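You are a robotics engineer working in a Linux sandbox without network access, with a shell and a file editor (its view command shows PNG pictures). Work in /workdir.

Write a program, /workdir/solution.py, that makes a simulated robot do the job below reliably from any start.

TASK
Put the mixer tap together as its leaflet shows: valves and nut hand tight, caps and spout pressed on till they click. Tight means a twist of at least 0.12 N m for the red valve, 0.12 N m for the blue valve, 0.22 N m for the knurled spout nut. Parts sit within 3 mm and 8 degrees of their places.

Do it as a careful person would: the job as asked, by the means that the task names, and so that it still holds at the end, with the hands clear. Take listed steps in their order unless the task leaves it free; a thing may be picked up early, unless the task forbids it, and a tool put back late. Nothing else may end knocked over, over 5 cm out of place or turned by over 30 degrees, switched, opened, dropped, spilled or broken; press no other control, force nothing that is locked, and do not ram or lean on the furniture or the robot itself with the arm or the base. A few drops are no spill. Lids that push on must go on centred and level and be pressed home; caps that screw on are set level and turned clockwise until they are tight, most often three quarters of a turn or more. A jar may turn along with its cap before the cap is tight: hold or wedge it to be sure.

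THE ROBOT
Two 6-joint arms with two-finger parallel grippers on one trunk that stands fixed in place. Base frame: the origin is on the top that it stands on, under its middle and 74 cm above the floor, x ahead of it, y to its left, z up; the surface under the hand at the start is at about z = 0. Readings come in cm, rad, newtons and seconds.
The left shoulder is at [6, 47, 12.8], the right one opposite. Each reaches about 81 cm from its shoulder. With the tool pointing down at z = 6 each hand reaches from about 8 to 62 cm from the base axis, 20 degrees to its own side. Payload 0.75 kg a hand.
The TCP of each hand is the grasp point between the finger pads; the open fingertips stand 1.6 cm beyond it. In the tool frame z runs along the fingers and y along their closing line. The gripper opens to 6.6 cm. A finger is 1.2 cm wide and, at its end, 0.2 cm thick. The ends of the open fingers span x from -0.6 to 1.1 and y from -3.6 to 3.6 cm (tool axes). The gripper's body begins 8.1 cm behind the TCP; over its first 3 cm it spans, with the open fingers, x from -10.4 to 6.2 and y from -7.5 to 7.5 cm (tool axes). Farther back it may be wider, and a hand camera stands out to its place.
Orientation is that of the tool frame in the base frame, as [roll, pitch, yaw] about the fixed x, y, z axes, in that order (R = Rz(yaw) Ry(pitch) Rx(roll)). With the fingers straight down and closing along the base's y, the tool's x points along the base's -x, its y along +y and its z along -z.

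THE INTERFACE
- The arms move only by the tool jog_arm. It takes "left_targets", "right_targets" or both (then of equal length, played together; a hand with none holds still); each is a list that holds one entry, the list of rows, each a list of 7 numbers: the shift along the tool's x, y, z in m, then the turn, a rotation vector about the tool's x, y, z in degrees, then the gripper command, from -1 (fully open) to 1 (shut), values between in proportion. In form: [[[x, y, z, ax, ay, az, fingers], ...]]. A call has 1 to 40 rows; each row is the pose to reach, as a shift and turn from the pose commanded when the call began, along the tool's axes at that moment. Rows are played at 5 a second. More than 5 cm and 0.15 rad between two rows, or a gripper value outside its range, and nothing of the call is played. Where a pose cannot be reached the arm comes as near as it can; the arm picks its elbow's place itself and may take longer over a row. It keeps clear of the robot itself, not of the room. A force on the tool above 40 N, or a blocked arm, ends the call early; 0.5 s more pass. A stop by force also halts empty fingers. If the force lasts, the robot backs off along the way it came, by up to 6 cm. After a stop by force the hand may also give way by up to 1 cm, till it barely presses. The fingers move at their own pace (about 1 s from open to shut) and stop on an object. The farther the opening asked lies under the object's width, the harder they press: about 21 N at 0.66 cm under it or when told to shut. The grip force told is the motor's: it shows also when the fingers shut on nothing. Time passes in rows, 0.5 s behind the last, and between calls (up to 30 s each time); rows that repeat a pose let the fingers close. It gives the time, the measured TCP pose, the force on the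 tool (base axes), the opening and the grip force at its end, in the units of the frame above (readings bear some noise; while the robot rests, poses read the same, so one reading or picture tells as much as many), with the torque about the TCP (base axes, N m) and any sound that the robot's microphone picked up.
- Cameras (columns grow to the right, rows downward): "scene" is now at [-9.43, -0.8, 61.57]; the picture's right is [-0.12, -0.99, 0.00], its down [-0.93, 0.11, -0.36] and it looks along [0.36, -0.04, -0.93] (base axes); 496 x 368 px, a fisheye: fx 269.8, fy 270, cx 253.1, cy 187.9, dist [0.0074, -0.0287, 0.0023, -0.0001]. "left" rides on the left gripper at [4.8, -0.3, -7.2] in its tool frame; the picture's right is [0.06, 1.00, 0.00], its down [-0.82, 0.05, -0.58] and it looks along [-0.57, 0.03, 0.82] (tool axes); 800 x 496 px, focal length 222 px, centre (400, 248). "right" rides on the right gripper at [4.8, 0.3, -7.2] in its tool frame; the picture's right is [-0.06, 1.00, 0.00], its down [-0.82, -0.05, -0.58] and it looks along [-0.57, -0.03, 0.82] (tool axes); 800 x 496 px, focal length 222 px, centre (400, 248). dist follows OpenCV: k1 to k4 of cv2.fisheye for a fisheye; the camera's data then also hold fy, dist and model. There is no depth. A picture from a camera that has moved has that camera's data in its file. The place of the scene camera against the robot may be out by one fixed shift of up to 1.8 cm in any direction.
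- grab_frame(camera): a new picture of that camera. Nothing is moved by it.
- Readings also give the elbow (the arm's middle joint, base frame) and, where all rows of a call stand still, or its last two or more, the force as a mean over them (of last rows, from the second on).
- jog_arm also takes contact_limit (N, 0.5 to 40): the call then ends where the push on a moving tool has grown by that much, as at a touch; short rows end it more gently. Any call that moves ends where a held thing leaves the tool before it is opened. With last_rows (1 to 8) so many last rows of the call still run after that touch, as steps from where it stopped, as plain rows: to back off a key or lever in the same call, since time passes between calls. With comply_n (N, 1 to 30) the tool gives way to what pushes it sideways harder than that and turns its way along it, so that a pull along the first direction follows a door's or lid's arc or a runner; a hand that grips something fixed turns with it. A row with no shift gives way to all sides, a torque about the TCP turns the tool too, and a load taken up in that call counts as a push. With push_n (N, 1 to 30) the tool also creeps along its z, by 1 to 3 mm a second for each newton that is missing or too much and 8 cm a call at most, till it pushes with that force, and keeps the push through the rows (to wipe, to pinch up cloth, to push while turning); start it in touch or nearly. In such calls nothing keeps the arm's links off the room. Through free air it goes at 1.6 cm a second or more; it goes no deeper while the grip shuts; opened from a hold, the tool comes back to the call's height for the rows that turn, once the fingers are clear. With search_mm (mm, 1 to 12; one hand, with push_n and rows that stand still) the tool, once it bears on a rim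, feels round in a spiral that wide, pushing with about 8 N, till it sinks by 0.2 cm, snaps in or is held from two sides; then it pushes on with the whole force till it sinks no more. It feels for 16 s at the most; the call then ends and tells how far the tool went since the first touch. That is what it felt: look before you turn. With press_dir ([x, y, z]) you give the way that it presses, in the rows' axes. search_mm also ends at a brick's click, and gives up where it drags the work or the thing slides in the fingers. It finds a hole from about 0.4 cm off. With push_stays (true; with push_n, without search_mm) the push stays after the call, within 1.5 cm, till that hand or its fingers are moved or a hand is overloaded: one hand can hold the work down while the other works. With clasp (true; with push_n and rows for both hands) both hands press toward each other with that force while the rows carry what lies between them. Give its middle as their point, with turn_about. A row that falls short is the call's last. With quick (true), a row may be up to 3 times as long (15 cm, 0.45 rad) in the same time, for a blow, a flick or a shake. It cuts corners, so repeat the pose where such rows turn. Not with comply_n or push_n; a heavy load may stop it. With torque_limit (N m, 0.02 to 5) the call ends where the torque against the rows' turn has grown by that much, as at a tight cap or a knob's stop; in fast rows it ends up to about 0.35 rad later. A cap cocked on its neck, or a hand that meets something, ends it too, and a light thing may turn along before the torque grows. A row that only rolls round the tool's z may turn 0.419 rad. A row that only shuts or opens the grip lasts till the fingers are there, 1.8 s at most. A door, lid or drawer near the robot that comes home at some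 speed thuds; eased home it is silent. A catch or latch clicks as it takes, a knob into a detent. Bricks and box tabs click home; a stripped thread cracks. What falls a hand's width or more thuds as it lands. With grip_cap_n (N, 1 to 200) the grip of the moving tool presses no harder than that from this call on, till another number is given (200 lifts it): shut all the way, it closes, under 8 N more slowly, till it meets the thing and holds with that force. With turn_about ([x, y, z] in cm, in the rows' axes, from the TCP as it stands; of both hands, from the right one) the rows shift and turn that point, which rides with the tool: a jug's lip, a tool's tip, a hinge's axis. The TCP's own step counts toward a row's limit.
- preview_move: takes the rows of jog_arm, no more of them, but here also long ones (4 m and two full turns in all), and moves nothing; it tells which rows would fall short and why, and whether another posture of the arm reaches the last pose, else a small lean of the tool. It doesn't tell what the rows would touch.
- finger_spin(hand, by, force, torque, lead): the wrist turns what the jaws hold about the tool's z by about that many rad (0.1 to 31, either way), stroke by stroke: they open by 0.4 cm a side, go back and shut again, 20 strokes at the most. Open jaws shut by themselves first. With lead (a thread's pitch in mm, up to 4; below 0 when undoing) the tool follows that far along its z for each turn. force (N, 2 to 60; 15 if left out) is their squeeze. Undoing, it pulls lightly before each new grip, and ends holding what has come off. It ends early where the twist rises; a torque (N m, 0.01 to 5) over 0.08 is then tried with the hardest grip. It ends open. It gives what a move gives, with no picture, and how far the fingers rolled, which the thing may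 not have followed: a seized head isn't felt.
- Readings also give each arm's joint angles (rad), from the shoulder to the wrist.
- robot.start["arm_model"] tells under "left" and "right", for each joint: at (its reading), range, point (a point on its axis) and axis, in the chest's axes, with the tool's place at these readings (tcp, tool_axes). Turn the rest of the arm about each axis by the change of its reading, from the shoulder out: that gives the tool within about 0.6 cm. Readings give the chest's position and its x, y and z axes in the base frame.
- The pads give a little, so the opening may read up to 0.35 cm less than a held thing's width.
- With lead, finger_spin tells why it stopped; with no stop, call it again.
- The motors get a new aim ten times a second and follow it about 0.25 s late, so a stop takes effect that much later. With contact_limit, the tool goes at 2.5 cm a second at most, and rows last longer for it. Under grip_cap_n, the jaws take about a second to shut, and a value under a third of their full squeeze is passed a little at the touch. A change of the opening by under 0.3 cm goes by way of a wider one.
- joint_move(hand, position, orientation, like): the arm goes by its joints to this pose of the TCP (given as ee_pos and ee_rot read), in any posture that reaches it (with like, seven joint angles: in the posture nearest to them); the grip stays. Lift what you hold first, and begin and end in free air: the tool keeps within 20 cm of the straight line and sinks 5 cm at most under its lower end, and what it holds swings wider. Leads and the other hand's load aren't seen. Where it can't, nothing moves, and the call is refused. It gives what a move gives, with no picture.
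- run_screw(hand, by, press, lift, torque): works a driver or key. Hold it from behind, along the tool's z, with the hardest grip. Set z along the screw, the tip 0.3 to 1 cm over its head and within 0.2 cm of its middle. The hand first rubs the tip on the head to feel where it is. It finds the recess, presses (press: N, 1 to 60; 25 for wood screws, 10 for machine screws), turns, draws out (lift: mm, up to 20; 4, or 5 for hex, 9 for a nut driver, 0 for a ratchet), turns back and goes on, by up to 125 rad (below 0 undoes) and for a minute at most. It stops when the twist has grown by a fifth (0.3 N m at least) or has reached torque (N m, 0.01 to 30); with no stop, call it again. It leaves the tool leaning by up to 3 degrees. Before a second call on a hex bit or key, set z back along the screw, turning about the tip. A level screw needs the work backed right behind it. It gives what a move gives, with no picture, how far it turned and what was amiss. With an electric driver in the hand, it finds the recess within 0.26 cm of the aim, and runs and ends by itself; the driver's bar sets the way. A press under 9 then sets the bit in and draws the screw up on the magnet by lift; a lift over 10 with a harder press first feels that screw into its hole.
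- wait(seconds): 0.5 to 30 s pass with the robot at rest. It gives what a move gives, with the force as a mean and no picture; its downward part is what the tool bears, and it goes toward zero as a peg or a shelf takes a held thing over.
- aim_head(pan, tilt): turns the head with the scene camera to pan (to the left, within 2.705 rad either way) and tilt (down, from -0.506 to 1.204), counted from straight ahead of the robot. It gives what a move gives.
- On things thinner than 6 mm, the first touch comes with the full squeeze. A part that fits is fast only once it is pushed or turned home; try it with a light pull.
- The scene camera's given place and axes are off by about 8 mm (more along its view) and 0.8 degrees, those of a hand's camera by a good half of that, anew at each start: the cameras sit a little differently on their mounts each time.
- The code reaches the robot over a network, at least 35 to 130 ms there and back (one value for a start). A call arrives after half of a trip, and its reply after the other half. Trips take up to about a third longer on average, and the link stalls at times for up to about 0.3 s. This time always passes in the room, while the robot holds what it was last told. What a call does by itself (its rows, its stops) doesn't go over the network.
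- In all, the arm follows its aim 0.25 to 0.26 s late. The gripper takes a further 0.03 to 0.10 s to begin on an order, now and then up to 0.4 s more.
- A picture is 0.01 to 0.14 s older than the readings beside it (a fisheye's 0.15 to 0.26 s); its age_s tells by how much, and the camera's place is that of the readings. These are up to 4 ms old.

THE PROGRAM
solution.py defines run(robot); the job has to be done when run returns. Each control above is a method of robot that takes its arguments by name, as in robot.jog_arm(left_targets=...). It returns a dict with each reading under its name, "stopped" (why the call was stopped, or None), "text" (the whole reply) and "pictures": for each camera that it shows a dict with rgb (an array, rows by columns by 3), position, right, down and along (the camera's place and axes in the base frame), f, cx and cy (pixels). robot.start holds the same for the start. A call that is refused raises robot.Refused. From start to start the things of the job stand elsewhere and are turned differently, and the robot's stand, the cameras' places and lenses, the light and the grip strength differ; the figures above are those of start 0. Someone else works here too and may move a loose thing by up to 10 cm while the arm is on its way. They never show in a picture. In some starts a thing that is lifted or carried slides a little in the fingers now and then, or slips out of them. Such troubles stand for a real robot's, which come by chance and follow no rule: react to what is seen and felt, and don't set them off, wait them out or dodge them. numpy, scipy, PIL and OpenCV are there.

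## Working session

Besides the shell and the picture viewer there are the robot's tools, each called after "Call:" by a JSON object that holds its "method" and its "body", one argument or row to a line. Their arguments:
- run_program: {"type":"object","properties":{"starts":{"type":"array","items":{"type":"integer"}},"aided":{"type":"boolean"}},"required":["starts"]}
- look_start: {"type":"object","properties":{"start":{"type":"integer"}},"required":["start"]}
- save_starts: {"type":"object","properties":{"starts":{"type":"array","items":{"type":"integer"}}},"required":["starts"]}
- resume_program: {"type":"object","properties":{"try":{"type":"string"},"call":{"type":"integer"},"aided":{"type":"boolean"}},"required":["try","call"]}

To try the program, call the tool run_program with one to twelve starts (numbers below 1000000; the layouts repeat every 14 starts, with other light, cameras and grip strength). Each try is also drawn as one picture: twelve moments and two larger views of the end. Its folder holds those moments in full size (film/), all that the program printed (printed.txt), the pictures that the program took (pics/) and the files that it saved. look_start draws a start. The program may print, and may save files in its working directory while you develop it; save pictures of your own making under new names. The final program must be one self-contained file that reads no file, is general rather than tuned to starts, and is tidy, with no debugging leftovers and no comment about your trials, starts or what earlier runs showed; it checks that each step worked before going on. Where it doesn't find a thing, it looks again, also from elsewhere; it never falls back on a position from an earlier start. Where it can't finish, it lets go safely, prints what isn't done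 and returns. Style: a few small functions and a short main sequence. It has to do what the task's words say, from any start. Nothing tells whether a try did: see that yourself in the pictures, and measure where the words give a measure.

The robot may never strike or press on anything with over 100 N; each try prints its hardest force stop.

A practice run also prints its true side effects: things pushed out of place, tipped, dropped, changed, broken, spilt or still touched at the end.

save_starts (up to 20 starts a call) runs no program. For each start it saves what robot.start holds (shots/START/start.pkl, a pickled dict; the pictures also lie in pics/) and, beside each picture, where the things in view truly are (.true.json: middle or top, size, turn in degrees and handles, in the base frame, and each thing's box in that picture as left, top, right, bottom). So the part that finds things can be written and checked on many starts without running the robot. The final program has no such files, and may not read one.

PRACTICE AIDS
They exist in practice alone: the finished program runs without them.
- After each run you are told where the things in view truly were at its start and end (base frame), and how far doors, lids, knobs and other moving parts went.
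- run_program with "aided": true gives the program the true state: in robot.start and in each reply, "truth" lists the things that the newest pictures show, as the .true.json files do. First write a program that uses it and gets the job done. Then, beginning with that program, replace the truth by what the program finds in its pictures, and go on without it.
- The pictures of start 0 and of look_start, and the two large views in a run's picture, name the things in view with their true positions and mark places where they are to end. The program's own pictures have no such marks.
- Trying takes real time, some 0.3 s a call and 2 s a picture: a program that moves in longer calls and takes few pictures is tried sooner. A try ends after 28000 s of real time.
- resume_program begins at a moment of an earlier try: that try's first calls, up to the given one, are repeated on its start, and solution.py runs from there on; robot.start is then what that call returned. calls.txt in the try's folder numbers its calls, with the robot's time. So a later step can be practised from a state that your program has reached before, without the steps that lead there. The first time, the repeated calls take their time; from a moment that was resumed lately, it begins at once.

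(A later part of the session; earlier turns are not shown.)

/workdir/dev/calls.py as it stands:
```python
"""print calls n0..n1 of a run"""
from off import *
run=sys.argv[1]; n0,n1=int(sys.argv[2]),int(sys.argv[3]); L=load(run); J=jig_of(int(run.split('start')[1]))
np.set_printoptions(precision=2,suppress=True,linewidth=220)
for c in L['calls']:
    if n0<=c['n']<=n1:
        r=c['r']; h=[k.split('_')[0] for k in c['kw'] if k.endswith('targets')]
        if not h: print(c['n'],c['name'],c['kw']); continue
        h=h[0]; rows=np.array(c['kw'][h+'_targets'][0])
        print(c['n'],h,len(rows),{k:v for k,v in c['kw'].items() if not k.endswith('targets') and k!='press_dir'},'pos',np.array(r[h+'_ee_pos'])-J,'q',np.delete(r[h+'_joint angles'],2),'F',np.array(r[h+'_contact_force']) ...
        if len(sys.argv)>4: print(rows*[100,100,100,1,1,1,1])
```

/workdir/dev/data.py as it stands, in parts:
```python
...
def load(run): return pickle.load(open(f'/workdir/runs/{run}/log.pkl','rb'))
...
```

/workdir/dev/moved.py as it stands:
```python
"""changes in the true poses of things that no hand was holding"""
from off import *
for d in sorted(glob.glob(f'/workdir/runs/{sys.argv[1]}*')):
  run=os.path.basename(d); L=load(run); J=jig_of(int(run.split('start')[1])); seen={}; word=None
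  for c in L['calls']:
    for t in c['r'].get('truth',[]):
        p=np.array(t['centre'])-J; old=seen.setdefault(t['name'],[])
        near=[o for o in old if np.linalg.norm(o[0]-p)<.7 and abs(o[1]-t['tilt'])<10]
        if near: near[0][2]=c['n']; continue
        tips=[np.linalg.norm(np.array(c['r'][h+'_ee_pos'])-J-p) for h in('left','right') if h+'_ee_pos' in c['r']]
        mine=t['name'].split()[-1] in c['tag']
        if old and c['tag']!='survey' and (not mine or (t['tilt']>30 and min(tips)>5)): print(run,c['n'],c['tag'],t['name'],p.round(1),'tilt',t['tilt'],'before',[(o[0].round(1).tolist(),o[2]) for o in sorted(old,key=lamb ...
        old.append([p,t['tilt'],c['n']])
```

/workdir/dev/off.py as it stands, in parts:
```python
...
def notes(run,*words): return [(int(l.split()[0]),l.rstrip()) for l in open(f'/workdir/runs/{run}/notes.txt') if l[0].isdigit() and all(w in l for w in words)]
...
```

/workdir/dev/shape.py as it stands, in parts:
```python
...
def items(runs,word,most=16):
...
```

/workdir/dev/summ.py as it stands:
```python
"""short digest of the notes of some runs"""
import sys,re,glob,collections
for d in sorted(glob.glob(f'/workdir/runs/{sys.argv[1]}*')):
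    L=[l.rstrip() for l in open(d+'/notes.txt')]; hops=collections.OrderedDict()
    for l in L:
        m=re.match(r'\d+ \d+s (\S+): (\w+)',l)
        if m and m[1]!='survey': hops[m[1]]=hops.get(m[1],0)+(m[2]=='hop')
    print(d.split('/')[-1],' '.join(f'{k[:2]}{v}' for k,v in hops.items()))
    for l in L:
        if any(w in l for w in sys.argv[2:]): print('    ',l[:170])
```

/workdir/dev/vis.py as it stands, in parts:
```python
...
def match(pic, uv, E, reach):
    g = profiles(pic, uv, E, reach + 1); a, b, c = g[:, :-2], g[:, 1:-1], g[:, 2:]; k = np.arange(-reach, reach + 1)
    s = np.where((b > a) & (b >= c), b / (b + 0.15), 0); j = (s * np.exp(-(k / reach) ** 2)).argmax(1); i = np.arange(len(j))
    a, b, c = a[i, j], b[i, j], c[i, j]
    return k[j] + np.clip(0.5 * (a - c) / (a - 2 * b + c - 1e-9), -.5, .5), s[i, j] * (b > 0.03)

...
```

```bash
cd /workdir; cut -c1-230 runs/018_start20/notes.txt | sed -n 1,75p
```

```text
4 6s survey: jig 0.42 [33.51 -4.15 0.57]
5 6s survey: mount 0.59
41 68s survey: mount 0.53
76 128s plate+0: STEP cover plate 0.00
76 128s plate+0: LEG 7.83 right [-23.40 0.18 0.03] 9.97
79 167s plate+0: located 0.46 [-0.04 -0.04 0.18]
81 168s plate+0: located 0.43 [-0.01 0.16 -0.01]
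86 174s plate+0: grip 5.18 [-0.01 0.00 0.04]
90 185s plate+0: hold 0.48 308 [-0.02 -0.05 0.11 0.05 0.07 -0.01] | true [0.00 3.00 8.50] tilt 0 yaw 90.00
90 185s plate+0: tap 0.64 56 [-0.09 0.00 0.01]
95 192s plate+0: hop [-0.01 -0.10 4.65] | true [-0.10 -0.10 4.70] tilt 1 yaw 90.00
96 193s plate+0: step [0.01 -0.07 3.70] | true [-0.10 -0.10 3.70] tilt 1 yaw 90.00
97 194s plate+0: step [-0.01 -0.09 3.29] | true [-0.10 -0.10 3.30] tilt 1 yaw 90.00
98 195s plate+0: step [-0.00 -0.10 2.44] | true [-0.10 -0.10 2.50] tilt 1 yaw 90.00
102 198s plate+0: tap 0.45 752 [-0.01 0.04 -0.11]
104 199s plate+0: tap 0.44 621 [-0.10 0.00 -0.07]
104 199s plate+0: seen 0.51 [-0.09 -0.09 0.11 0.01 -0.53 -0.00] | true [-0.10 -0.10 2.50] tilt 0 yaw 90.00
104 199s seat+9: STEP valve seat 9.00
104 199s seat+9: LEG 18.68 right [13.13 -15.79 -0.00] 10.00
106 203s seat+9: located 0.54 [0.21 -0.07 0.04]
108 205s seat+9: located 0.53 [-0.02 -0.04 -0.04]
113 211s seat+9: grip 1.60 [-0.14 0.00 -0.32]
117 219s seat+9: hold 0.63 42 [0.04 -0.00 -0.02 -0.00 0.60 0.00] | true [0.70 -2.60 8.10] tilt 1 yaw -107.00
117 219s seat+9: tap 0.45 492 [0.01 -0.06 -0.05]
120 224s seat+9: hop [-0.06 0.08 6.07] | true [0.10 0.00 5.80] tilt 0 yaw -107.00
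121 224s seat+9: step [-0.03 0.13 6.06] | true [0.10 0.00 5.80] tilt 1 yaw -107.00
125 229s seat+9: hop [-0.06 0.07 6.07] | true [0.10 0.00 5.80] tilt 1 yaw -107.00
129 234s seat+9: hop [-0.09 0.03 6.09] | true [0.00 -0.10 5.80] tilt 1 yaw -107.00
133 239s seat+9: hop [-0.13 0.04 6.12] | true [0.00 0.00 5.80] tilt 1 yaw -107.00
138 246s seat+9: hop [-0.16 0.13 6.11] | true [0.00 0.00 5.70] tilt 10 yaw -108.00
143 252s seat+9: hop [0.37 -0.01 6.57] | true [0.50 0.00 6.40] tilt 1 yaw -109.00
146 256s seat+9: hold 0.51 41 [0.04 -0.01 0.01 -0.01 -0.53 0.00] | true [0.50 -2.90 5.00] tilt 4 yaw -108.00
146 256s seat+9: tap 0.44 561 [-0.03 -0.06 -0.07]
150 262s seat+9: hop [0.00 0.03 6.41] | true [0.10 -0.10 6.20] tilt 5 yaw -109.00
153 265s seat+9: hop [-0.12 0.03 6.12] | true [0.00 0.00 5.90] tilt 5 yaw -109.00
154 266s seat+9: step [-0.13 0.04 6.13] | true [0.00 0.00 5.90] tilt 5 yaw -109.00
159 272s seat+9: hop [-0.08 0.10 6.07] | true [0.00 0.00 5.80] tilt 5 yaw -109.00
163 277s seat+9: hop [-0.08 0.03 6.11] | true [0.00 0.00 5.90] tilt 5 yaw -109.00
168 284s seat+9: hop [0.16 -0.13 6.57] | true [0.30 -0.20 6.40] tilt 2 yaw -109.00
171 287s seat+9: hop [-0.14 -0.00 6.12] | true [-0.10 0.00 5.90] tilt 3 yaw -109.00
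172 288s seat+9: step [-0.11 0.06 6.12] | true [0.00 0.00 5.90] tilt 2 yaw -109.00
175 291s seat+9: hold 0.62 42 [0.01 0.01 0.00 -0.01 -0.75 -0.00] | true [0.90 -2.20 7.40] tilt 3 yaw -109.00
175 291s seat+9: tap 0.45 501 [-0.01 -0.07 -0.02]
179 297s seat+9: hop [-0.10 0.01 6.06] | true [0.00 -0.10 5.90] tilt 2 yaw -109.00
180 298s seat+9: step [-0.03 0.08 6.03] | true [0.10 0.00 5.90] tilt 2 yaw -109.00
184 300s seat+9: tap 0.40 618 [-0.06 0.03 0.10]
185 302s seat+9: TROUBLE the right arm was stopped on its way: stopped in row 2 (right hand): the force on the tool passed its limit at 46 N (the readings are from after the stop); the commanded pose is now the measured one
187 305s seat+9: LEG 19.65 left [16.28 5.49 0.00] 20.00
192 320s seat+9: located 0.66 [0.15 -0.17 0.05]
194 322s seat+9: located 0.66 [-0.00 0.05 0.15]
198 326s seat+9: again [0.28 -0.28 0.40] [-10.50 8.10 -1.90]
199 327s seat+9: again [-0.21 0.24 -0.79] [10.40 -9.10 -0.90]
201 330s seat+9: grip 1.60 [-0.23 0.00 0.25]
205 340s seat+9: hold 0.73 41 [0.05 0.01 -0.02 -0.02 1.19 -0.01] | true [-1.70 -1.90 8.90] tilt 1 yaw -76.00
205 340s seat+9: tap 0.49 301 [0.04 -0.07 0.13]
209 346s seat+9: hop [0.12 -0.10 6.30] | true [0.10 -0.10 6.30] tilt 2 yaw -76.00
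210 348s seat+9: TROUBLE the left hand lost what it held
224 369s seat+9: found valve seat 0.29 [0.28 15.50 0.85] 90.00
224 369s seat+9: found valve seat 0.25 [0.95 12.21 4.65] 90.00
224 369s seat+9: LEG 41.73 left [0.95 12.21 4.65] 68.00
224 369s seat+9: to table 5.04 left [-26.40 17.11 0.50] 36.00
226 401s seat+9: located 0.34 [0.10 -0.13 0.01]
228 403s seat+9: located 0.28 [-0.05 -0.01 0.01]
232 408s seat+9: TROUBLE the hand does not get down to the valve seat
234 412s seat+9: LEG 43.36 left [1.00 12.08 4.66] 67.76
234 412s seat+9: to table 5.61 left [-26.13 17.50 0.63] 47.76
237 421s seat+9: located 0.28 [0.40 -0.16 -0.00]
239 422s seat+9: located 0.26 [0.27 -0.15 -0.02]
243 428s seat+9: TROUBLE the hand does not get down to the valve seat
245 431s seat+9: LEG 73.95 left [1.66 11.77 4.64] 59.20
245 431s seat+9: to table 20.34 left [-26.59 17.16 3.39] 61.20
248 441s seat+9: located 0.14 [0.08 0.87 -0.01]
248 441s seat+9: TROUBLE the valve seat is not where it was
262 461s seat+9: found valve seat 0.27 [1.55 12.24 4.66] 90.01
262 461s seat+9: LEG 53.36 left [1.55 12.24 4.66] 68.01
```

```bash
cd /workdir; for k in 0 2; do echo "== $k"; grep -A14 "STEP .* index cap" runs/018_start$k/notes.txt | cut -c1-200 | tail -32; done
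```

```text
== 0
594 971s cap+9: STEP red index cap 9.00
594 971s cap+9: LEG 2.09 right [-32.98 -25.57 0.02] 18.00
596 976s cap+9: located 0.67 [-0.04 0.22 0.10]
598 978s cap+9: located 0.69 [0.02 -0.01 0.05]
602 982s cap+9: again [0.11 0.07 1.55] [0.50 0.90 3.90]
603 983s cap+9: again [0.11 0.05 1.53] [0.80 0.70 3.50]
604 984s cap+9: again [0.12 0.04 1.53] [0.30 -0.10 2.90]
604 984s cap+9: TROUBLE the hand does not get down to the red index cap
606 987s cap+9: LEG 2.09 right [-33.00 -25.36 0.17] 18.00
608 989s cap+9: located 0.69 [0.02 -0.05 -0.01]
610 991s cap+9: located 0.66 [0.01 -0.01 0.05]
614 995s cap+9: again [0.03 -0.38 1.67] [0.20 -0.50 2.80]
615 996s cap+9: again [0.00 -0.37 1.60] [-1.00 -2.10 2.50]
616 997s cap+9: again [0.01 -0.38 1.59] [-0.80 -1.10 3.50]
616 997s cap+9: TROUBLE the hand does not get down to the red index cap
== 2
671 1031s cap+9: STEP red index cap 9.00
671 1031s cap+9: LEG 1.01 right [-17.67 -13.10 -0.07] 10.00
673 1035s cap+9: located 0.56 [-0.16 0.03 0.14]
675 1037s cap+9: located 0.62 [-0.02 -0.02 0.02]
680 1043s cap+9: grip 2.01 [0.03 0.00 -0.07]
683 1049s cap+9: hold 0.74 32 [-0.01 0.01 -0.01 -0.00 -0.22 -0.00] | true [1.60 1.90 13.30] tilt 0 yaw 170.00
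683 1049s cap+9: tap 0.49 396 [-0.02 0.02 -0.03]
687 1055s cap+9: hop [0.02 -0.01 11.43] | true [0.00 0.00 11.30] tilt 1 yaw 171.00
688 1057s cap+9: press snap | true [0.00 0.00 10.80] tilt 1 yaw 170.00
692 1060s cap+9: tap 0.46 540 [-0.01 0.12 -0.07]
694 1062s cap+9: tap 0.42 353 [-0.07 0.01 0.01]
694 1062s cap+9: seen 0.56 [-0.02 -0.13 0.11 -0.21 -0.88 -0.00] | true [0.00 0.00 10.90] tilt 0 yaw 170.00
694 1062s cap-9: STEP blue index cap -9.00
694 1062s cap-9: LEG 0.64 right [-14.78 -36.69 -0.06] 0.00
697 1069s cap-9: located 0.57 [-0.05 -0.40 0.11]
699 1071s cap-9: located 0.66 [-0.04 0.00 0.09]
703 1074s cap-9: again [1.49 0.74 2.58] [10.30 4.00 1.20]
704 1075s cap-9: again [1.48 0.74 2.58] [9.90 4.20 1.20]
705 1076s cap-9: again [1.48 0.74 2.58] [9.20 4.00 2.00]
705 1076s cap-9: TROUBLE the hand does not get down to the blue index cap
707 1079s cap-9: LEG 0.62 right [-14.86 -37.09 0.14] 0.02
709 1081s cap-9: located 0.71 [0.01 0.01 0.10]
711 1082s cap-9: located 0.65 [-0.04 -0.00 -0.04]
715 1086s cap-9: again [1.40 0.68 2.86] [6.90 4.50 1.70]
716 1087s cap-9: again [1.39 0.68 2.86] [6.00 4.30 0.50]
717 1088s cap-9: again [1.39 0.68 2.86] [6.90 4.10 1.30]
717 1088s cap-9: TROUBLE the hand does not get down to the blue index cap
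```

```bash
cd /workdir/dev; python calls.py 018_start0 596 605; python calls.py 018_start2 697 706;  python - <<'E'
from off import *
for run,n in (('018_start0',602),('018_start2',703)):
    L=load(run); c=[c for c in L['calls'] if c['n']==n][0]; print(c['r']['text'][:1500])
E
python calls.py 018_start20 117 146
```

```text
596 grab_frame {'camera': 'right'}
597 right 4 {} pos [-33.44 -24.84   4.31] q [ 1.95 -0.57  2.79 -0.09  0.59  0.13] F [-2.7  4.4  0.8] w 6.6 
598 grab_frame {'camera': 'right'}
599 right 2 {} pos [-33.17 -24.87   4.06] q [ 1.95 -0.56  2.79 -0.1   0.6   0.13] F [ 0.8 -4.8 -1.2] w 6.6 
600 right 1 {} pos [-33.09 -24.88   4.08] q [ 1.95 -0.56  2.79 -0.1   0.61  0.13] F [ 1.4 -2.3 -2.1] w 3.91 
601 right 3 {} pos [-33.15 -24.8    3.69] q [ 1.94 -0.54  2.79 -0.1   0.58  0.13] F [0.2 0.7 3.7] w 3.91 
602 right 4 {} pos [-33.15 -24.83   3.66] q [ 1.94 -0.54  2.8  -0.1   0.58  0.13] F [0.5 0.9 3.9] w 3.91 
603 right 3 {} pos [-33.15 -24.85   3.64] q [ 1.94 -0.54  2.8  -0.1   0.57  0.13] F [0.8 0.7 3.5] w 3.91 
604 right 3 {} pos [-33.14 -24.86   3.64] q [ 1.94 -0.54  2.8  -0.1   0.57  0.13] F [ 0.3 -0.1  2.9] w 3.91 
605 right 1 {} pos [-33.14 -24.86   3.63] q [ 1.94 -0.54  2.8  -0.1   0.57  0.13] F [0.  0.7 3.5] w 5.14 
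697 grab_frame {'camera': 'right'}
698 right 5 {} pos [-13.1  -35.73   4.59] q [ 0.08 -0.52  2.7   0.07  0.99 -0.35] F [ 8.4  3.9 -1.3] w 6.59 
699 grab_frame {'camera': 'right'}
700 right 4 {} pos [-13.12 -35.75   4.59] q [ 0.07 -0.52  2.7   0.07  0.99 -0.35] F [9.7 4.7 0.5] w 6.59 
701 right 1 {} pos [-13.26 -35.75   4.57] q [ 0.07 -0.52  2.71  0.07  0.99 -0.34] F [8.5 2.9 1.4] w 3.91 
702 right 5 {} pos [-13.26 -35.75   4.58] q [ 0.07 -0.53  2.71  0.07  0.99 -0.34] F [8.1 2.8 2.7] w 3.9 
703 right 5 {} pos [-13.26 -35.75   4.58] q [ 0.07 -0.53  2.71  0.07  0.99 -0.34] F [10.3  4.   1.2] w 3.9 
704 right 5 {} pos [-13.27 -35.75   4.58] q [ 0.07 -0.53  2.71  0.07  0.99 -0.34] F [9.9 4.2 1.2] w 3.9 
705 right 5 {} pos [-13.27 -35.75   4.58] q [ 0.07 -0.53  2.71  0.07  0.99 -0.34] F [9.2 4.  2. ] w 3.9 
706 right 1 {} pos [-13.09 -36.02   4.64] q [ 0.07 -0.53  2.71  0.06  0.98 -0.34] F [11.2 -1.  -0.2] w 4.99 
time: 982.4
left_ee_pos: [24.27, 36.78, 27.99]
left_ee_rot: [-3.058, 0.017, 2.735]
left_contact_force: [1.2, -0.9, -0.3]
left_wrist_torque: [-0.01, 0.0, 0.02]
left_width: 6.57
left_grasp_force: 0.1
left_joint angles: [0.431, -0.492, 0.0, 1.868, 0.086, 1.747, 0.038]
left_elbow: [-2.13, 50.86, 42.15]
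right_ee_pos: [0.05, -28.83, 3.66]
right_ee_rot: [-3.105, 0.318, -1.251]
right_contact_force: [0.5, 0.9, 3.9]
right_wrist_torque: [-0.14, -0.03, -0.02]
right_width: 3.91
right_grasp_force: 0.1
right_joint angles: [1.944, -0.541, 0.0, 2.796, -0.099, 0.576, 0.133]
right_elbow: [9.67, -56.79, 41.47]
right hand out of reach, approached as far as the arm can: row 1 (row 1: the arm would meet the robot's body; short by 0.4 cm and 0.0 rad)
right joints allow a turn about the tool's z of: [0.698, -0.698]
chest position: [0.01, 0.02, 12.79]
chest axes: [[1.0, 0.0, 0.0], [0.0, 1.0, 0.0], [0.0, 0.0, 1.0]]
head pan, tilt: [-0.002, 0.998]
time: 1074.4
left_ee_pos: [25.43, 37.32, 27.72]
left_ee_rot: [-3.115, 0.047, 2.749]
left_contact_force: [-0.5, 0.6, 0.5]
left_wrist_torque: [-0.01, 0.0, 0.0]
left_width: 6.55
left_grasp_force: 0.1
left_joint angles: [0.44, -0.485, 0.0, 1.871, 0.024, 1.709, 0.051]
left_elbow: [-2.08, 50.66, 42.4]
right_ee_pos: [19.94, -44.75, 4.58]
right_ee_rot: [3.077, -0.01, -2.766]
right_contact_force: [10.3, 4.0, 1.2]
right_wrist_torque: [-0.06, 0.38, -0.29]
right_width: 3.9
right_grasp_force: 0.1
right_joint angles: [0.075, -0.525, 0.0, 2.709, 0.072, 0.99, -0.34]
right_elbow: [-4.07, -47.58, 41.82]
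right hand out of reach, approached as far as the arm can: row 1 (row 1: the arm would meet the robot's body; short by 0.7 cm and 0.0 rad)
right joints allow a turn about the tool's z of: [0.349, 0.0]
chest position: [0.02, 0.01, 12.82]
chest axes: [[1.0, 0.0, 0.0], [0.0, 1.0, 0.0], [0.0, 0.0, 1.0]]
head pan, tilt: [-0.002, 1.0]
117 grab_frame {'camera': 'right'}
118 right 5 {} pos [ 0.46  8.51 10.31] q [1.05 0.8  0.75 0.08 1.45 2.31] F [-4.5 -7.7 -0.8] w 1.6 
119 right 3 {} pos [0.29 8.54 8.82] q [1.05 0.82 0.76 0.09 1.44 2.3 ] F [2.1 3.8 2.8] w 1.6 
120 right 4 {} pos [0.29 8.51 8.17] q [1.05 0.83 0.76 0.09 1.44 2.31] F [ -6.8 -10.1   0.5] w 1.6 
121 right 2 {} pos [0.3  8.56 8.16] q [1.05 0.83 0.77 0.09 1.43 2.3 ] F [4.8 9.5 6.8] w 1.6 
122 right 3 {} pos [0.41 8.42 8.91] q [1.05 0.81 0.77 0.09 1.44 2.31] F [ 1.4  2.3 -1.7] w 1.6 
123 right 2 {} pos [0.5  8.44 8.96] q [1.05 0.81 0.77 0.09 1.44 2.29] F [-4.2 -7.5 -2. ] w 1.6 
124 right 4 {} pos [0.41 8.5  8.68] q [1.05 0.82 0.77 0.09 1.44 2.31] F [-6.1 -8.9  1.8] w 1.6 
125 right 4 {} pos [0.29 8.5  8.17] q [1.05 0.83 0.77 0.09 1.43 2.29] F [-3.6 -3.7  3.1] w 1.6 
126 right 3 {} pos [0.65 8.39 9.  ] q [1.04 0.82 0.76 0.08 1.44 2.31] F [ 5.3 11.   0.2] w 1.6 
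127 right 2 {} pos [0.3  8.37 8.66] q [1.05 0.82 0.77 0.09 1.44 2.29] F [ 7.7 11.9  1. ] w 1.6 
128 right 4 {} pos [0.22 8.43 8.29] q [1.05 0.82 0.78 0.09 1.43 2.3 ] F [-0.9 -0.7  2.7] w 1.6 
129 right 4 {} pos [0.25 8.46 8.19] q [1.05 0.82 0.78 0.08 1.43 2.3 ] F [-2.2 -2.   6.6] w 1.6 
130 right 3 {} pos [0.6  8.31 9.05] q [1.05 0.82 0.76 0.08 1.45 2.31] F [ 4.   7.4 -0.7] w 1.6 
131 right 2 {} pos [0.32 8.44 8.72] q [1.05 0.81 0.78 0.09 1.43 2.3 ] F [ 8.4 13.8  1.3] w 1.6 
132 right 4 {} pos [0.16 8.46 8.29] q [1.05 0.82 0.78 0.09 1.43 2.31] F [ -6.  -11.1  -2. ] w 1.6 
133 right 4 {} pos [0.2  8.47 8.22] q [1.05 0.82 0.78 0.08 1.43 2.31] F [-4.1 -5.7  3. ] w 1.6 
134 right 3 {} pos [0.38 8.54 9.48] q [1.05 0.81 0.76 0.09 1.44 2.3 ] F [-1.6 -0.5 -2.8] w 1.6 
135 right 2 {} pos [0.49 8.34 9.16] q [1.05 0.81 0.77 0.09 1.44 2.31] F [7.  9.8 2.2] w 1.6 
136 right 4 {} pos [0.43 8.35 8.71] q [1.04 0.81 0.79 0.09 1.42 2.29] F [-4.  -4.6  5.1] w 1.6 
137 right 4 {} pos [0.2  8.48 8.44] q [1.05 0.81 0.79 0.1  1.41 2.29] F [-3.6 -1.2  7.5] w 1.6 
138 right 4 {} pos [0.18 8.53 8.19] q [1.05 0.81 0.8  0.1  1.41 2.3 ] F [ 1.9  8.9 15.4] w 1.6 
139 right 3 {} pos [0.26 8.24 8.59] q [1.05 0.81 0.78 0.08 1.44 2.3 ] F [-2.4  0.4 -5.3] w 1.6 
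140 right 2 {} pos [0.79 8.1  8.93] q [1.04 0.81 0.77 0.08 1.44 2.31] F [ 0.1  0.5 -0.5] w 1.6 
141 right 4 {} pos [0.74 8.26 8.8 ] q [1.04 0.82 0.77 0.09 1.44 2.3 ] F [-2.7 -5.2  8.7] w 1.6 
142 right 4 {} pos [0.72 8.39 8.67] q [1.04 0.82 0.76 0.1  1.44 2.29] F [ -4.5 -10.6  11.3] w 1.6 
143 right 4 {} pos [0.72 8.39 8.65] q [1.04 0.82 0.76 0.11 1.44 2.29] F [ 2.2  0.5 17.2] w 1.6 
144 right 2 {} pos [0.6  8.26 8.68] q [1.04 0.84 0.72 0.11 1.48 2.3 ] F [-5.6 -9.5  3.4] w 1.6 
145 right 9 {} pos [0.85 5.65 7.39] q [1.02 0.78 0.88 0.09 1.44 2.26] F [ 7.2 12.5  0. ] w 1.6 
146 grab_frame {'camera': 'right'}
```

```bash
cd /workdir; python dev/summ.py 018 TROUBLE found "to table" | grep -v "not to be found\|get down to the .* index" | cut -c1-150 | awk '/start20/{s=1} /start25/{s=0} !s'; export OMP_NUM_THREADS=1; cd dev; python moved.py 018 | cut -c1-170 | head -50
```

```text
018_start0 pl1 se1 se1 li1 ri2 ri1 ri1 va1 va1 nu1 sh1 sh2 ha1 ha1 ca0
     223 370s ring-9: to table 15.36 left [-12.00 7.00 0.00] 0.00
     490 828s shroud-9: to table 0.11 left [-14.00 8.00 0.00] 0.00
018_start10 pl1 se1 se1 li19 ri1 ri1 ri1 va1 va2 nu1 sh1 sh1 ha1 ha2 ca2 ca2 sp1
     88 178s plate+0: found cross handle 0.36 [-21.03 0.34 0.03] 0.00
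     88 178s plate+0: to table 0.14 right [-21.00 10.00 0.00] 0.00
     149 268s seat-9: to table 1.83 left [-21.00 18.00 0.00] 0.00
     289 455s limiter+0: TROUBLE the flow limiter did not go in
     343 528s ring+0: to table 11.07 left [-22.00 19.00 0.00] 0.00
     385 594s ring-9: to table 8.42 left [-22.00 19.00 0.00] 0.00
     709 1109s handle-9: to table 0.13 left [-17.00 18.00 0.00] 0.00
     803 1243s cap-9: TROUBLE the blue index cap did not go in
018_start15 pl1 se1 se1 li4 ri1 ri2 ri6 va2 va2 nu1 sh3 sh1 ha5 ha2 ca1 ca1 sp3
     76 130s plate+0: to table 0.10 right [-23.00 0.00 0.00] 0.00
     142 246s seat-9: to table 1.97 left [-11.00 4.00 0.00] 0.00
     268 403s ring-9: to table 14.53 left [-12.00 3.00 0.00] 0.00
     572 884s shroud-9: to table 0.24 left [-13.00 3.00 0.00] 0.00
     657 998s handle-9: to table 0.12 left [-22.00 9.00 0.00] 0.00
018_start18 pl1 se1 se1 li1
     170 271s limiter+0: TROUBLE the left arm was stopped on its way: stopped in row 2 (left hand): the force on the tool passed its limit at 40 N (th
     177 289s limiter+0: TROUBLE the flow limiter is not where it was
018_start2 pl1 se1 se1 li1 ri3 ri2 ri2 va2 va1 nu1 sh2 sh1 ha1 ha3 ca1 ca0
     200 322s ring+0: to table 10.49 left [-12.00 12.00 0.00] 0.00
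     243 381s ring-9: to table 11.57 left [-12.00 12.00 0.00] 0.00
     613 970s handle-9: TROUBLE the cross handle does not sit on its place
     644 1002s handle-9: TROUBLE the cross handle does not sit on its place
018_start25 pl1 se1 se6 li5 ri1 ri5 ri1 va7 va2 nu1 sh1 sh1 ha1 ha13 ca1 ca1 sp1
     272 438s ring-9: to table 8.29 left [-12.00 6.00 0.00] 0.00
     573 943s shroud-9: to table 0.13 left [-15.00 7.00 0.00] 0.00
     644 1046s handle-9: to table 3.35 left [-13.00 6.00 0.00] 0.00
     734 1176s handle-9: TROUBLE the cross handle does not sit on its place
     745 1189s handle-9: TROUBLE the fingers missed the cross handle
     756 1202s handle-9: TROUBLE the fingers missed the cross handle
018_start3 pl1 se1 se1 li2 ri1 ri5 ri1 va1 va1 nu1 sh2 sh1 ha2 ha1 ca1 ca1 sp1
     239 383s ring-9: to table 11.48 left [-26.00 9.00 0.00] 0.00
     249 402s ring-9: TROUBLE the fingers missed the seal ring
     251 407s ring-9: to table 11.72 left [-26.00 9.00 0.00] 0.00
     260 422s ring-9: TROUBLE the fingers missed the seal ring
     262 426s ring-9: to table 5.86 left [-26.00 9.00 0.00] 0.00
     381 620s valve-9: TROUBLE the right hand lost what it held
     395 638s valve-9: found blue valve 0.53 [-20.97 -25.07 -0.04] 0.02
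     616 995s handle-9: to table 0.10 left [-22.00 9.00 0.00] 0.00
018_start4 pl1 se1 se1 li1
     170 277s limiter+0: TROUBLE the left arm was stopped on its way: stopped in row 2 (left hand): the force on the tool passed its limit at 52 N (th
     177 295s limiter+0: TROUBLE the flow limiter is not where it was
018_start5 pl1 se1 se1 li1
     76 129s plate+0: to table 0.19 right [-22.00 -6.00 0.00] 0.00
     190 319s limiter+0: TROUBLE the left arm was stopped on its way: stopped in row 2 (left hand): the force on the tool passed its limit at 61 N (th
     196 335s limiter+0: TROUBLE the flow limiter is not where it was
018_start7 pl1 se1 se1 li19 ri2 ri5 ri1 va1 va1 nu1 sh1 sh1 ha1 ha1 ca1 ca1 sp1
     76 131s plate+0: to table 0.17 right [-12.00 2.00 0.00] 0.00
     254 380s limiter+0: TROUBLE the flow limiter did not go in
     311 449s ring+0: to table 9.23 left [-21.00 5.00 0.00] 0.00
     369 524s ring-9: to table 9.95 left [-21.00 5.00 0.00] 0.00
     636 956s shroud-9: to table 0.22 left [-22.00 5.00 0.00] 0.00
018_start9 pl1 se4 se1 li1 ri1 ri1 ri1 va1 va1 nu2 sh1 sh1 ha1 ha1 ca1 ca1 sp1
     206 323s ring+0: to table 15.86 left [-12.00 8.00 0.00] 0.00
     246 378s ring-9: to table 13.82 left [-13.00 9.00 0.00] 0.00
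018_start0 0  valve seat [-13.8  -1.2   0.7] tilt 0 before [([-12.4, -28.0, 0.7], 0)]
018_start0 0  seal ring [ 9.4 26.2  1.7] tilt 0 before [([9.6, 31.4, 1.7], 0)]
018_start0 0  seal ring [ 9.  18.8  1.7] tilt 0 before [([9.4, 26.2, 1.7], 0)]
018_start0 0  valve shroud [-5.9 22.2  2.5] tilt 0 before [([-28.2, 27.1, 2.5], 0)]
018_start0 0  cross handle [11.4  2.1  1. ] tilt 0 before [([-5.6, 30.6, 1.0], 0)]
018_start10 0  seal ring [ 8.7 24.9  1.7] tilt 0 before [([8.6, 30.2, 1.7], 0)]
018_start10 0  seal ring [ 8.4 18.2  1.7] tilt 0 before [([8.7, 24.9, 1.7], 0)]
018_start10 0  valve shroud [-13.4  15.2   2.5] tilt 0 before [([-3.4, 16.9, 2.5], 0)]
018_start10 0  cross handle [-10.6  31.9   1. ] tilt 0 before [([-21.1, 0.3, 1.0], 0)]
018_start10 98 plate+0 blue valve [-11.8   6.3   6.2] tilt 0 before [([-11.5, 6.4, 4.6], 97)]
018_start10 99 plate+0 blue valve [-21.   10.1   5.2] tilt 1 before [([-11.8, 6.3, 6.2], 98)]
018_start10 101 plate+0 blue valve [-21.    9.9   3.7] tilt 0 before [([-21.0, 10.1, 5.2], 100)]
018_start10 179 seat-9 short peg [-13.   58.2   4.4] tilt 0 before [([-13.0, 53.4, 4.4], 179)]
018_start10 365 ring+0 short peg [-8.  58.2  4.4] tilt 0 before [([-8.0, 53.4, 4.4], 365)]
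018_start10 374 ring+0 short peg [-3.  53.4  4.4] tilt 0 before [([-8.0, 53.4, 4.4], 374)]
018_start15 0  valve seat [24.2 34.3  0.7] tilt 0 before [([15.0, 10.8, 0.7], 0)]
018_start15 0  seal ring [ 9.  25.   1.7] tilt 0 before [([9.0, 31.2, 1.7], 0)]
018_start15 0  seal ring [ 9.  18.8  1.7] tilt 0 before [([9.0, 25.0, 1.7], 0)]
018_start15 0  valve shroud [ 0.3 22.9  2.5] tilt 0 before [([-12.8, 25.1, 2.5], 0)]
018_start15 0  cross handle [-21.5  28.6   1. ] tilt 0 before [([-12.0, 13.3, 1.0], 0)]
018_start15 86 plate+0 red valve [-26.7  -8.1   6.4] tilt 0 before [([-26.5, -8.1, 4.6], 85)]
018_start15 87 plate+0 red valve [-22.8   0.    5.3] tilt 0 before [([-26.5, -8.1, 4.6], 85)]
018_start15 89 plate+0 red valve [-23.1  -0.1   3.5] tilt 1 before [([-22.8, 0.0, 5.3], 88)]
018_start15 161 seat-9 short peg [-8.  53.4  4.4] tilt 0 before [([-13.0, 53.4, 4.4], 161)]
018_start15 174 seat-9 short peg [-3.  53.4  4.4] tilt 0 before [([-8.0, 53.4, 4.4], 174)]
018_start15 677 handle-9 short peg [-13.   58.2   4.4] tilt 0 before [([-13.0, 53.4, 4.4], 677)]
018_start18 0  valve seat [  8.9 -12.9   0.7] tilt 0 before [([-4.9, -16.4, 0.7], 0)]
018_start18 0  seal ring [ 8.7 25.5  1.7] tilt 0 before [([9.2, 31.2, 1.7], 0)]
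018_start18 0  seal ring [ 8.6 19.8  1.7] tilt 0 before [([8.7, 25.5, 1.7], 0)]
018_start18 0  valve shroud [-5.  22.7  2.5] tilt 0 before [([-22.9, 1.2, 2.5], 0)]
018_start18 0  cross handle [-17.2  23.7   1. ] tilt 0 before [([-4.7, 31.2, 1.0], 0)]
018_start18 189 limiter+0 short peg [-8.  53.4  4.4] tilt 0 before [([-13.0, 53.4, 4.4], 189)]
018_start18 230 limiter+0 peg tip [-13.   46.5   1. ] tilt 0 before [([-13.0, 40.5, 1.0], 230)]
018_start18 239 limiter+0 short peg [-3.  53.4  4.4] tilt 0 before [([-8.0, 53.4, 4.4], 239)]
018_start18 254 limiter+0 short peg [-13.   58.2   4.4] tilt 0 before [([-13.0, 53.4, 4.4], 254)]
018_start2 0  valve seat [ 9.4 -3.9  0.7] tilt 0 before [([11.6, -14.9, 0.7], 0)]
018_start2 0  seal ring [ 9.  23.9  1.7] tilt 0 before [([9.0, 31.2, 1.7], 0)]
018_start2 0  seal ring [ 9.  18.8  1.7] tilt 0 before [([9.0, 23.9, 1.7], 0)]
018_start2 0  valve shroud [-20.2  21.2   2.5] tilt 0 before [([-8.9, 3.2, 2.5], 0)]
018_start2 0  cross handle [-12.   24.9   1. ] tilt 0 before [([-1.6, 24.9, 1.0], 0)]
018_start2 266 ring-9 short peg [-3.  53.4  4.4] tilt 0 before [([-8.0, 53.4, 4.4], 266)]
018_start2 581 handle-9 short peg [-13.   53.4   4.4] tilt 0 before [([-8.0, 53.4, 4.4], 581)]
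018_start20 0  valve seat [16.4  5.5  0.7] tilt 0 before [([13.4, -15.9, 0.7], 0)]
018_start20 0  seal ring [ 8.9 25.4  1.7] tilt 0 before [([9.0, 31.2, 1.7], 0)]
018_start20 0  seal ring [ 9.  18.8  1.7] tilt 0 before [([8.9, 25.4, 1.7], 0)]
018_start20 0  valve shroud [-14.9  -1.7   2.5] tilt 0 before [([-8.7, 27.4, 2.5], 0)]
018_start20 0  cross handle [-13.3  11.4   1. ] tilt 0 before [([-19.9, 26.4, 1.0], 0)]
018_start20 302 seat+9 red index cap [-20.3 -28.5   2.7] tilt 0 before [([-20.2, -28.5, 0.6], 301)]
018_start20 303 seat+9 red index cap [-21.2 -15.8   8.5] tilt 35 before [([-20.3, -28.5, 2.7], 302)]
018_start20 304 seat+9 red index cap [-22.7 -12.1   2.6] tilt 41 before [([-21.2, -15.8, 8.5], 303)]
```

```bash
cd /workdir; cat > dev/hops.py <<'E'
"""estimated against true foot heights in hop/step lines"""
import sys,re,glob,collections,numpy as np
D=collections.defaultdict(list)
for d in sorted(glob.glob(f'/workdir/runs/{sys.argv[1]}*')):
    for l in open(d+'/notes.txt'):
        m=re.match(r'\d+ \d+s ([a-z]+)\S+: (hop|step|search) \[(.*?)\] \| true \[(.*?)\] tilt (\d+)',l)
        if m: D[m[1]].append([*map(float,m[3].split()),*map(float,m[4].split()),int(m[5])])
for k,v in D.items():
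    v=np.array(v); e=v[:,:3]-v[:,3:6]; e=e[np.abs(e).max(1)<1.5]; print(k,len(v),'est-true mean',e.mean(0).round(2),'sd',e.std(0).round(2))
    if k in sys.argv[2:]:
        for z in np.unique(v[:,5]): print('    true',z,np.sort(v[v[:,5]==z,2]).tolist())
E
python dev/hops.py 018 seat limiter ring valve cap | cut -c1-220
```

```text
plate 45 est-true mean [-0.01  0.04  0.02] sd [0.06 0.05 0.08]
seat 58 est-true mean [-0.09  0.    0.13] sd [0.06 0.07 0.13]
    true 5.4 [5.47]
    true 5.5 [5.57, 5.57]
    true 5.6 [5.59, 5.6, 5.69, 5.91]
    true 5.7 [5.73, 6.11]
    true 5.8 [5.86, 5.88, 5.88, 5.9, 5.93, 5.97, 6.06, 6.07, 6.07, 6.07, 6.09, 6.12]
    true 5.9 [5.78, 5.89, 6.0, 6.03, 6.04, 6.05, 6.06, 6.11, 6.12, 6.12, 6.12, 6.13]
    true 6.0 [6.05, 6.06, 6.09, 6.1, 6.17, 6.29, 6.35, 6.39]
    true 6.1 [6.01, 6.03, 6.05, 6.13, 6.14, 6.14, 6.17, 6.4, 6.46]
    true 6.2 [6.17, 6.41]
    true 6.3 [6.25, 6.25, 6.3, 6.31]
    true 6.4 [6.57, 6.57]
limiter 69 est-true mean [-0.06 -0.05  0.16] sd [0.07 0.06 0.14]
    true 5.4 [5.5]
    true 5.5 [5.47]
    true 5.6 [5.8]
    true 5.7 [5.73, 5.77, 5.84, 6.04]
    true 5.8 [5.84, 5.85, 5.91, 6.07, 6.15, 6.16, 6.17, 6.17, 6.18, 6.2]
    true 5.9 [6.07, 6.14, 6.16, 6.16, 6.16, 6.18, 6.19, 6.2, 6.21, 6.22]
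    true 6.0 [6.06, 6.19, 6.3, 6.37, 6.38, 6.39]
    true 6.1 [5.97, 6.1, 6.16, 6.16, 6.16, 6.16, 6.17, 6.18, 6.21, 6.22, 6.22, 6.22, 6.24, 6.25, 6.25, 6.25, 6.25, 6.4, 6.45, 6.46]
    true 6.2 [6.17, 6.17, 6.2, 6.22, 6.24, 6.26, 6.27, 6.3, 6.32, 6.5]
    true 6.3 [6.26, 6.33, 6.33, 6.35]
    true 6.4 [6.22, 6.46]
ring 48 est-true mean [-0.02  0.02  0.  ] sd [0.05 0.08 0.07]
    true 6.1 [5.98, 5.99, 5.99, 6.05, 6.05, 6.06, 6.09, 6.1, 6.1, 6.11, 6.12, 6.12, 6.17, 6.19, 6.19, 6.19, 6.22]
    true 6.2 [6.11, 6.12, 6.13, 6.14, 6.15, 6.2, 6.23, 6.24, 6.25, 6.32, 6.32, 6.33]
    true 6.3 [6.19, 6.26, 6.27, 6.28, 6.28, 6.32, 6.32, 6.33, 6.41]
    true 6.4 [6.25, 6.32, 6.36, 6.38, 6.39, 6.39, 6.45, 6.49, 6.49, 6.52]
valve 37 est-true mean [-0.02 -0.01 -0.01] sd [0.07 0.07 0.1 ]
    true 5.6 [5.48, 5.49, 5.57, 5.59, 5.61, 5.62, 5.63, 5.66, 5.75, 5.78]
    true 5.7 [5.73, 5.79]
    true 5.8 [5.48, 5.82, 6.04]
    true 5.9 [5.89]
    true 6.0 [6.0]
    true 6.1 [5.92, 6.08, 6.14, 6.17]
    true 6.2 [6.13, 6.15, 6.15, 6.17, 6.18, 6.2, 6.21, 6.21, 6.21, 6.23]
    true 6.3 [6.03, 6.19, 6.21, 6.22, 6.3, 6.32]
nut 24 est-true mean [-0.02 -0.03 -0.11] sd [0.04 0.06 0.05]
shroud 81 est-true mean [-0.01  0.01 -0.05] sd [0.08 0.09 0.1 ]
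handle 110 est-true mean [ 0.01  0.02 -0.02] sd [0.14 0.15 0.1 ]
cap 15 est-true mean [ 0.    0.   -0.01] sd [0.06 0.05 0.07]
    true 11.1 [11.02, 11.1]
    true 11.2 [11.22, 11.23, 11.28]
    true 11.3 [11.19, 11.34, 11.43]
    true 11.4 [11.43, 11.44]
    true 11.5 [11.39, 11.41, 11.43, 11.44]
    true 11.6 [11.57]
spout 18 est-true mean [nan nan nan] sd [nan nan nan]/workdir/dev/hops.py:9: RuntimeWarning: Mean of empty slice.
  v=np.array(v); e=v[:,:3]-v[:,3:6]; e=e[np.abs(e).max(1)<1.5]; print(k,len(v),'est-true mean',e.mean(0).round(2),'sd',e.std(0).round(2))
numpy/_core/_methods.py:136: RuntimeWarning: invalid value encountered in divide
  ret = um.true_divide(
numpy/_core/_methods.py:222: RuntimeWarning: Degrees of freedom <= 0 for slice
  ret = _var(a, axis=axis, dtype=dtype, out=out, ddof=ddof,
numpy/_core/_methods.py:180: RuntimeWarning: invalid value encountered in divide
  arrmean = um.true_divide(arrmean, div, out=arrmean,
numpy/_core/_methods.py:211: RuntimeWarning: invalid value encountered in divide
  ret = um.true_divide(
```

```bash
cd /workdir; for k in 7 10; do grep "limiter+0" runs/018_start$k/notes.txt | grep -v "tap\|located" | cut -c1-120 | sed 's/limiter+0://; s/ yaw.*//' | head -24; done;  cd dev; python calls.py 018_start7 160 176 | cut -c1-130
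```

```text
161 261s  STEP flow limiter 0.00
161 261s  LEG 18.90 right [15.86 4.12 -0.00] 10.00
171 275s  grip 1.61 [0.14 0.00 -0.40]
175 285s  hold 0.43 47 [0.04 0.02 -0.01 -0.00 -0.16 0.00] | true [1.10 1.90 8.00] tilt 1
178 289s  hop [-0.02 0.03 6.17] | true [0.00 0.10 6.10] tilt 0
179 290s  step [-0.02 0.02 6.16] | true [0.00 0.10 6.10] tilt 0
183 295s  hop [0.07 0.02 6.26] | true [0.10 0.00 6.20] tilt 1
187 300s  hop [-0.09 -0.01 6.18] | true [0.00 0.00 6.10] tilt 1
191 304s  hop [-0.03 0.05 6.17] | true [0.00 0.10 6.20] tilt 1
195 309s  hop [0.00 -0.08 6.16] | true [0.10 -0.10 6.10] tilt 0
199 314s  hop [-0.12 -0.08 6.16] | true [-0.10 -0.10 6.10] tilt 0
202 317s  hold 0.45 47 [0.04 0.00 -0.04 -0.03 0.50 -0.00] | true [1.20 2.10 8.10] tilt 1
206 322s  hop [-0.00 0.12 6.46] | true [0.10 0.20 6.40] tilt 1
210 327s  hop [-0.04 0.00 6.30] | true [0.10 0.10 6.20] tilt 1
214 332s  hop [-0.01 -0.04 6.32] | true [0.10 0.00 6.20] tilt 1
218 337s  hop [-0.14 -0.03 6.22] | true [0.00 0.10 6.10] tilt 1
222 342s  hop [-0.02 -0.04 6.22] | true [0.10 0.00 6.10] tilt 0
226 346s  hop [-0.09 -0.06 6.22] | true [0.00 0.00 6.10] tilt 1
229 349s  hold 0.47 46 [-0.01 0.01 -0.02 -0.04 -0.08 -0.00] | true [1.20 2.00 8.00] tilt 1
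233 355s  hop [-0.10 0.04 6.25] | true [0.00 0.10 6.10] tilt 1
237 359s  hop [-0.00 0.01 6.25] | true [0.10 0.00 6.10] tilt 1
241 364s  hop [-0.05 -0.02 6.24] | true [0.10 0.00 6.10] tilt 1
245 369s  hop [-0.07 0.04 6.25] | true [0.00 0.10 6.10] tilt 0
249 374s  hop [-0.04 -0.09 6.25] | true [0.00 -0.10 6.10] tilt 1
190 332s  STEP flow limiter 0.00
190 332s  LEG 17.71 right [8.84 -2.42 -0.04] 10.00
198 342s  again [0.16 0.08 0.33] [-5.00 -3.50 -0.50]
200 344s  grip 1.61 [-0.16 0.00 -0.40]
203 348s  hold 0.51 46 [0.13 -0.00 0.04 -0.01 0.04 -0.00] | true [1.90 1.10 8.30] tilt 0
207 354s  hop [-0.00 0.01 6.20] | true [0.10 0.10 5.90] tilt 1
211 359s  hop [-0.04 -0.13 6.21] | true [0.00 -0.10 5.90] tilt 0
216 365s  hop [0.17 -0.06 6.50] | true [0.30 0.00 6.20] tilt 8
219 369s  hop [-0.15 -0.02 6.20] | true [-0.10 0.00 5.80] tilt 12
220 370s  step [-0.14 -0.01 6.17] | true [-0.10 0.00 5.80] tilt 12
225 376s  hop [-0.08 -0.05 6.22] | true [0.00 0.00 5.90] tilt 13
230 383s  hop [0.05 0.08 6.40] | true [0.10 0.10 6.10] tilt 14
233 386s  hold 0.37 47 [0.04 0.01 -0.01 0.01 0.09 -0.00] | true [2.20 1.10 7.50] tilt 14
237 391s  hop [-0.11 -0.09 6.19] | true [0.00 0.00 5.90] tilt 14
238 392s  step [-0.10 -0.08 6.18] | true [0.00 0.00 5.80] tilt 14
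242 397s  hop [0.03 0.02 6.37] | true [0.10 0.10 6.00] tilt 15
246 402s  hop [0.07 0.02 6.39] | true [0.20 0.10 6.00] tilt 14
250 407s  hop [0.04 0.14 6.46] | true [0.20 0.20 6.10] tilt 14
254 412s  hop [0.02 -0.04 6.38] | true [0.20 0.00 6.00] tilt 14
257 416s  hop [-0.13 -0.08 6.17] | true [0.00 0.00 5.80] tilt 14
258 417s  step [-0.13 -0.07 6.16] | true [0.00 0.00 5.80] tilt 14
261 420s  hold 0.35 47 [-0.00 0.00 0.00 0.01 -0.14 -0.00] | true [2.30 1.00 7.80] tilt 14
265 425s  hop [0.01 -0.04 6.30] | true [0.10 0.00 6.00] tilt 14
269 430s  hop [-0.12 -0.07 6.18] | true [0.00 0.00 5.90] tilt 14
160 right 2 {} pos [ 3.5  -7.93  9.04] q [0.76 0.45 1.42 0.03 1.48 0.21] F [-4.8 -5.7 -1.2] w 2.77 
161 grab_frame {'camera': 'right'}
162 right 23 {} pos [14.22  0.28  8.55] q [0.73 0.73 0.94 0.06 1.37 2.68] F [-6.5 -6.7 -0.3] w 6.59 
163 right 5 {} pos [14.76  0.63  4.96] q [0.73 0.77 0.99 0.06 1.27 2.8 ] F [3.1 1.4 1.8] w 6.59 
164 grab_frame {'camera': 'right'}
165 right 5 {} pos [15.76  3.15  4.03] q [0.75 0.9  0.77 0.05 1.35 2.81] F [-9.1 -8.5 -0.3] w 6.59 
166 grab_frame {'camera': 'right'}
167 right 2 {} pos [16.05  3.08  3.99] q [0.74 0.91 0.75 0.05 1.36 2.81] F [-8.6 -8.3 -0.8] w 6.59 
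168 right 1 {} pos [16.14  3.02  3.97] q [0.74 0.91 0.75 0.04 1.36 2.81] F [-9.8 -7.7 -1.3] w 3.5 
169 right 3 {} pos [15.96  3.07  2.93] q [0.74 0.91 0.78 0.06 1.32 2.81] F [2.2 1.6 1.5] w 3.5 
170 right 2 {} pos [15.97  3.02  2.11] q [0.74 0.93 0.78 0.05 1.32 2.81] F [1.  0.2 1. ] w 3.5 
171 right 1 {} pos [15.97  3.01  1.84] q [0.74 0.93 0.8  0.05 1.3  2.81] F [4.1 2.8 6.6] w 1.61 
172 right 2 {} pos [15.88  3.06  3.61] q [0.75 0.92 0.75 0.04 1.36 2.81] F [-0.9 -1.2 -2.7] w 1.61 
173 right 23 {} pos [ 6.82  2.48 12.22] q [0.87 0.74 0.79 0.   1.7  0.99] F [8.2 8.3 2.1] w 1.61 
174 right 14 {} pos [ 1.71  1.59 10.2 ] q [ 0.95  0.68  0.99 -0.02  1.7  -0.13] F [2.1 3.  1.6] w 1.61 
175 grab_frame {'camera': 'right'}
176 right 4 {} pos [ 0.85 -0.15  9.94] q [ 0.94  0.57  1.18 -0.02  1.58 -0.13] F [6.2 8.  0.5] w 1.61 
```

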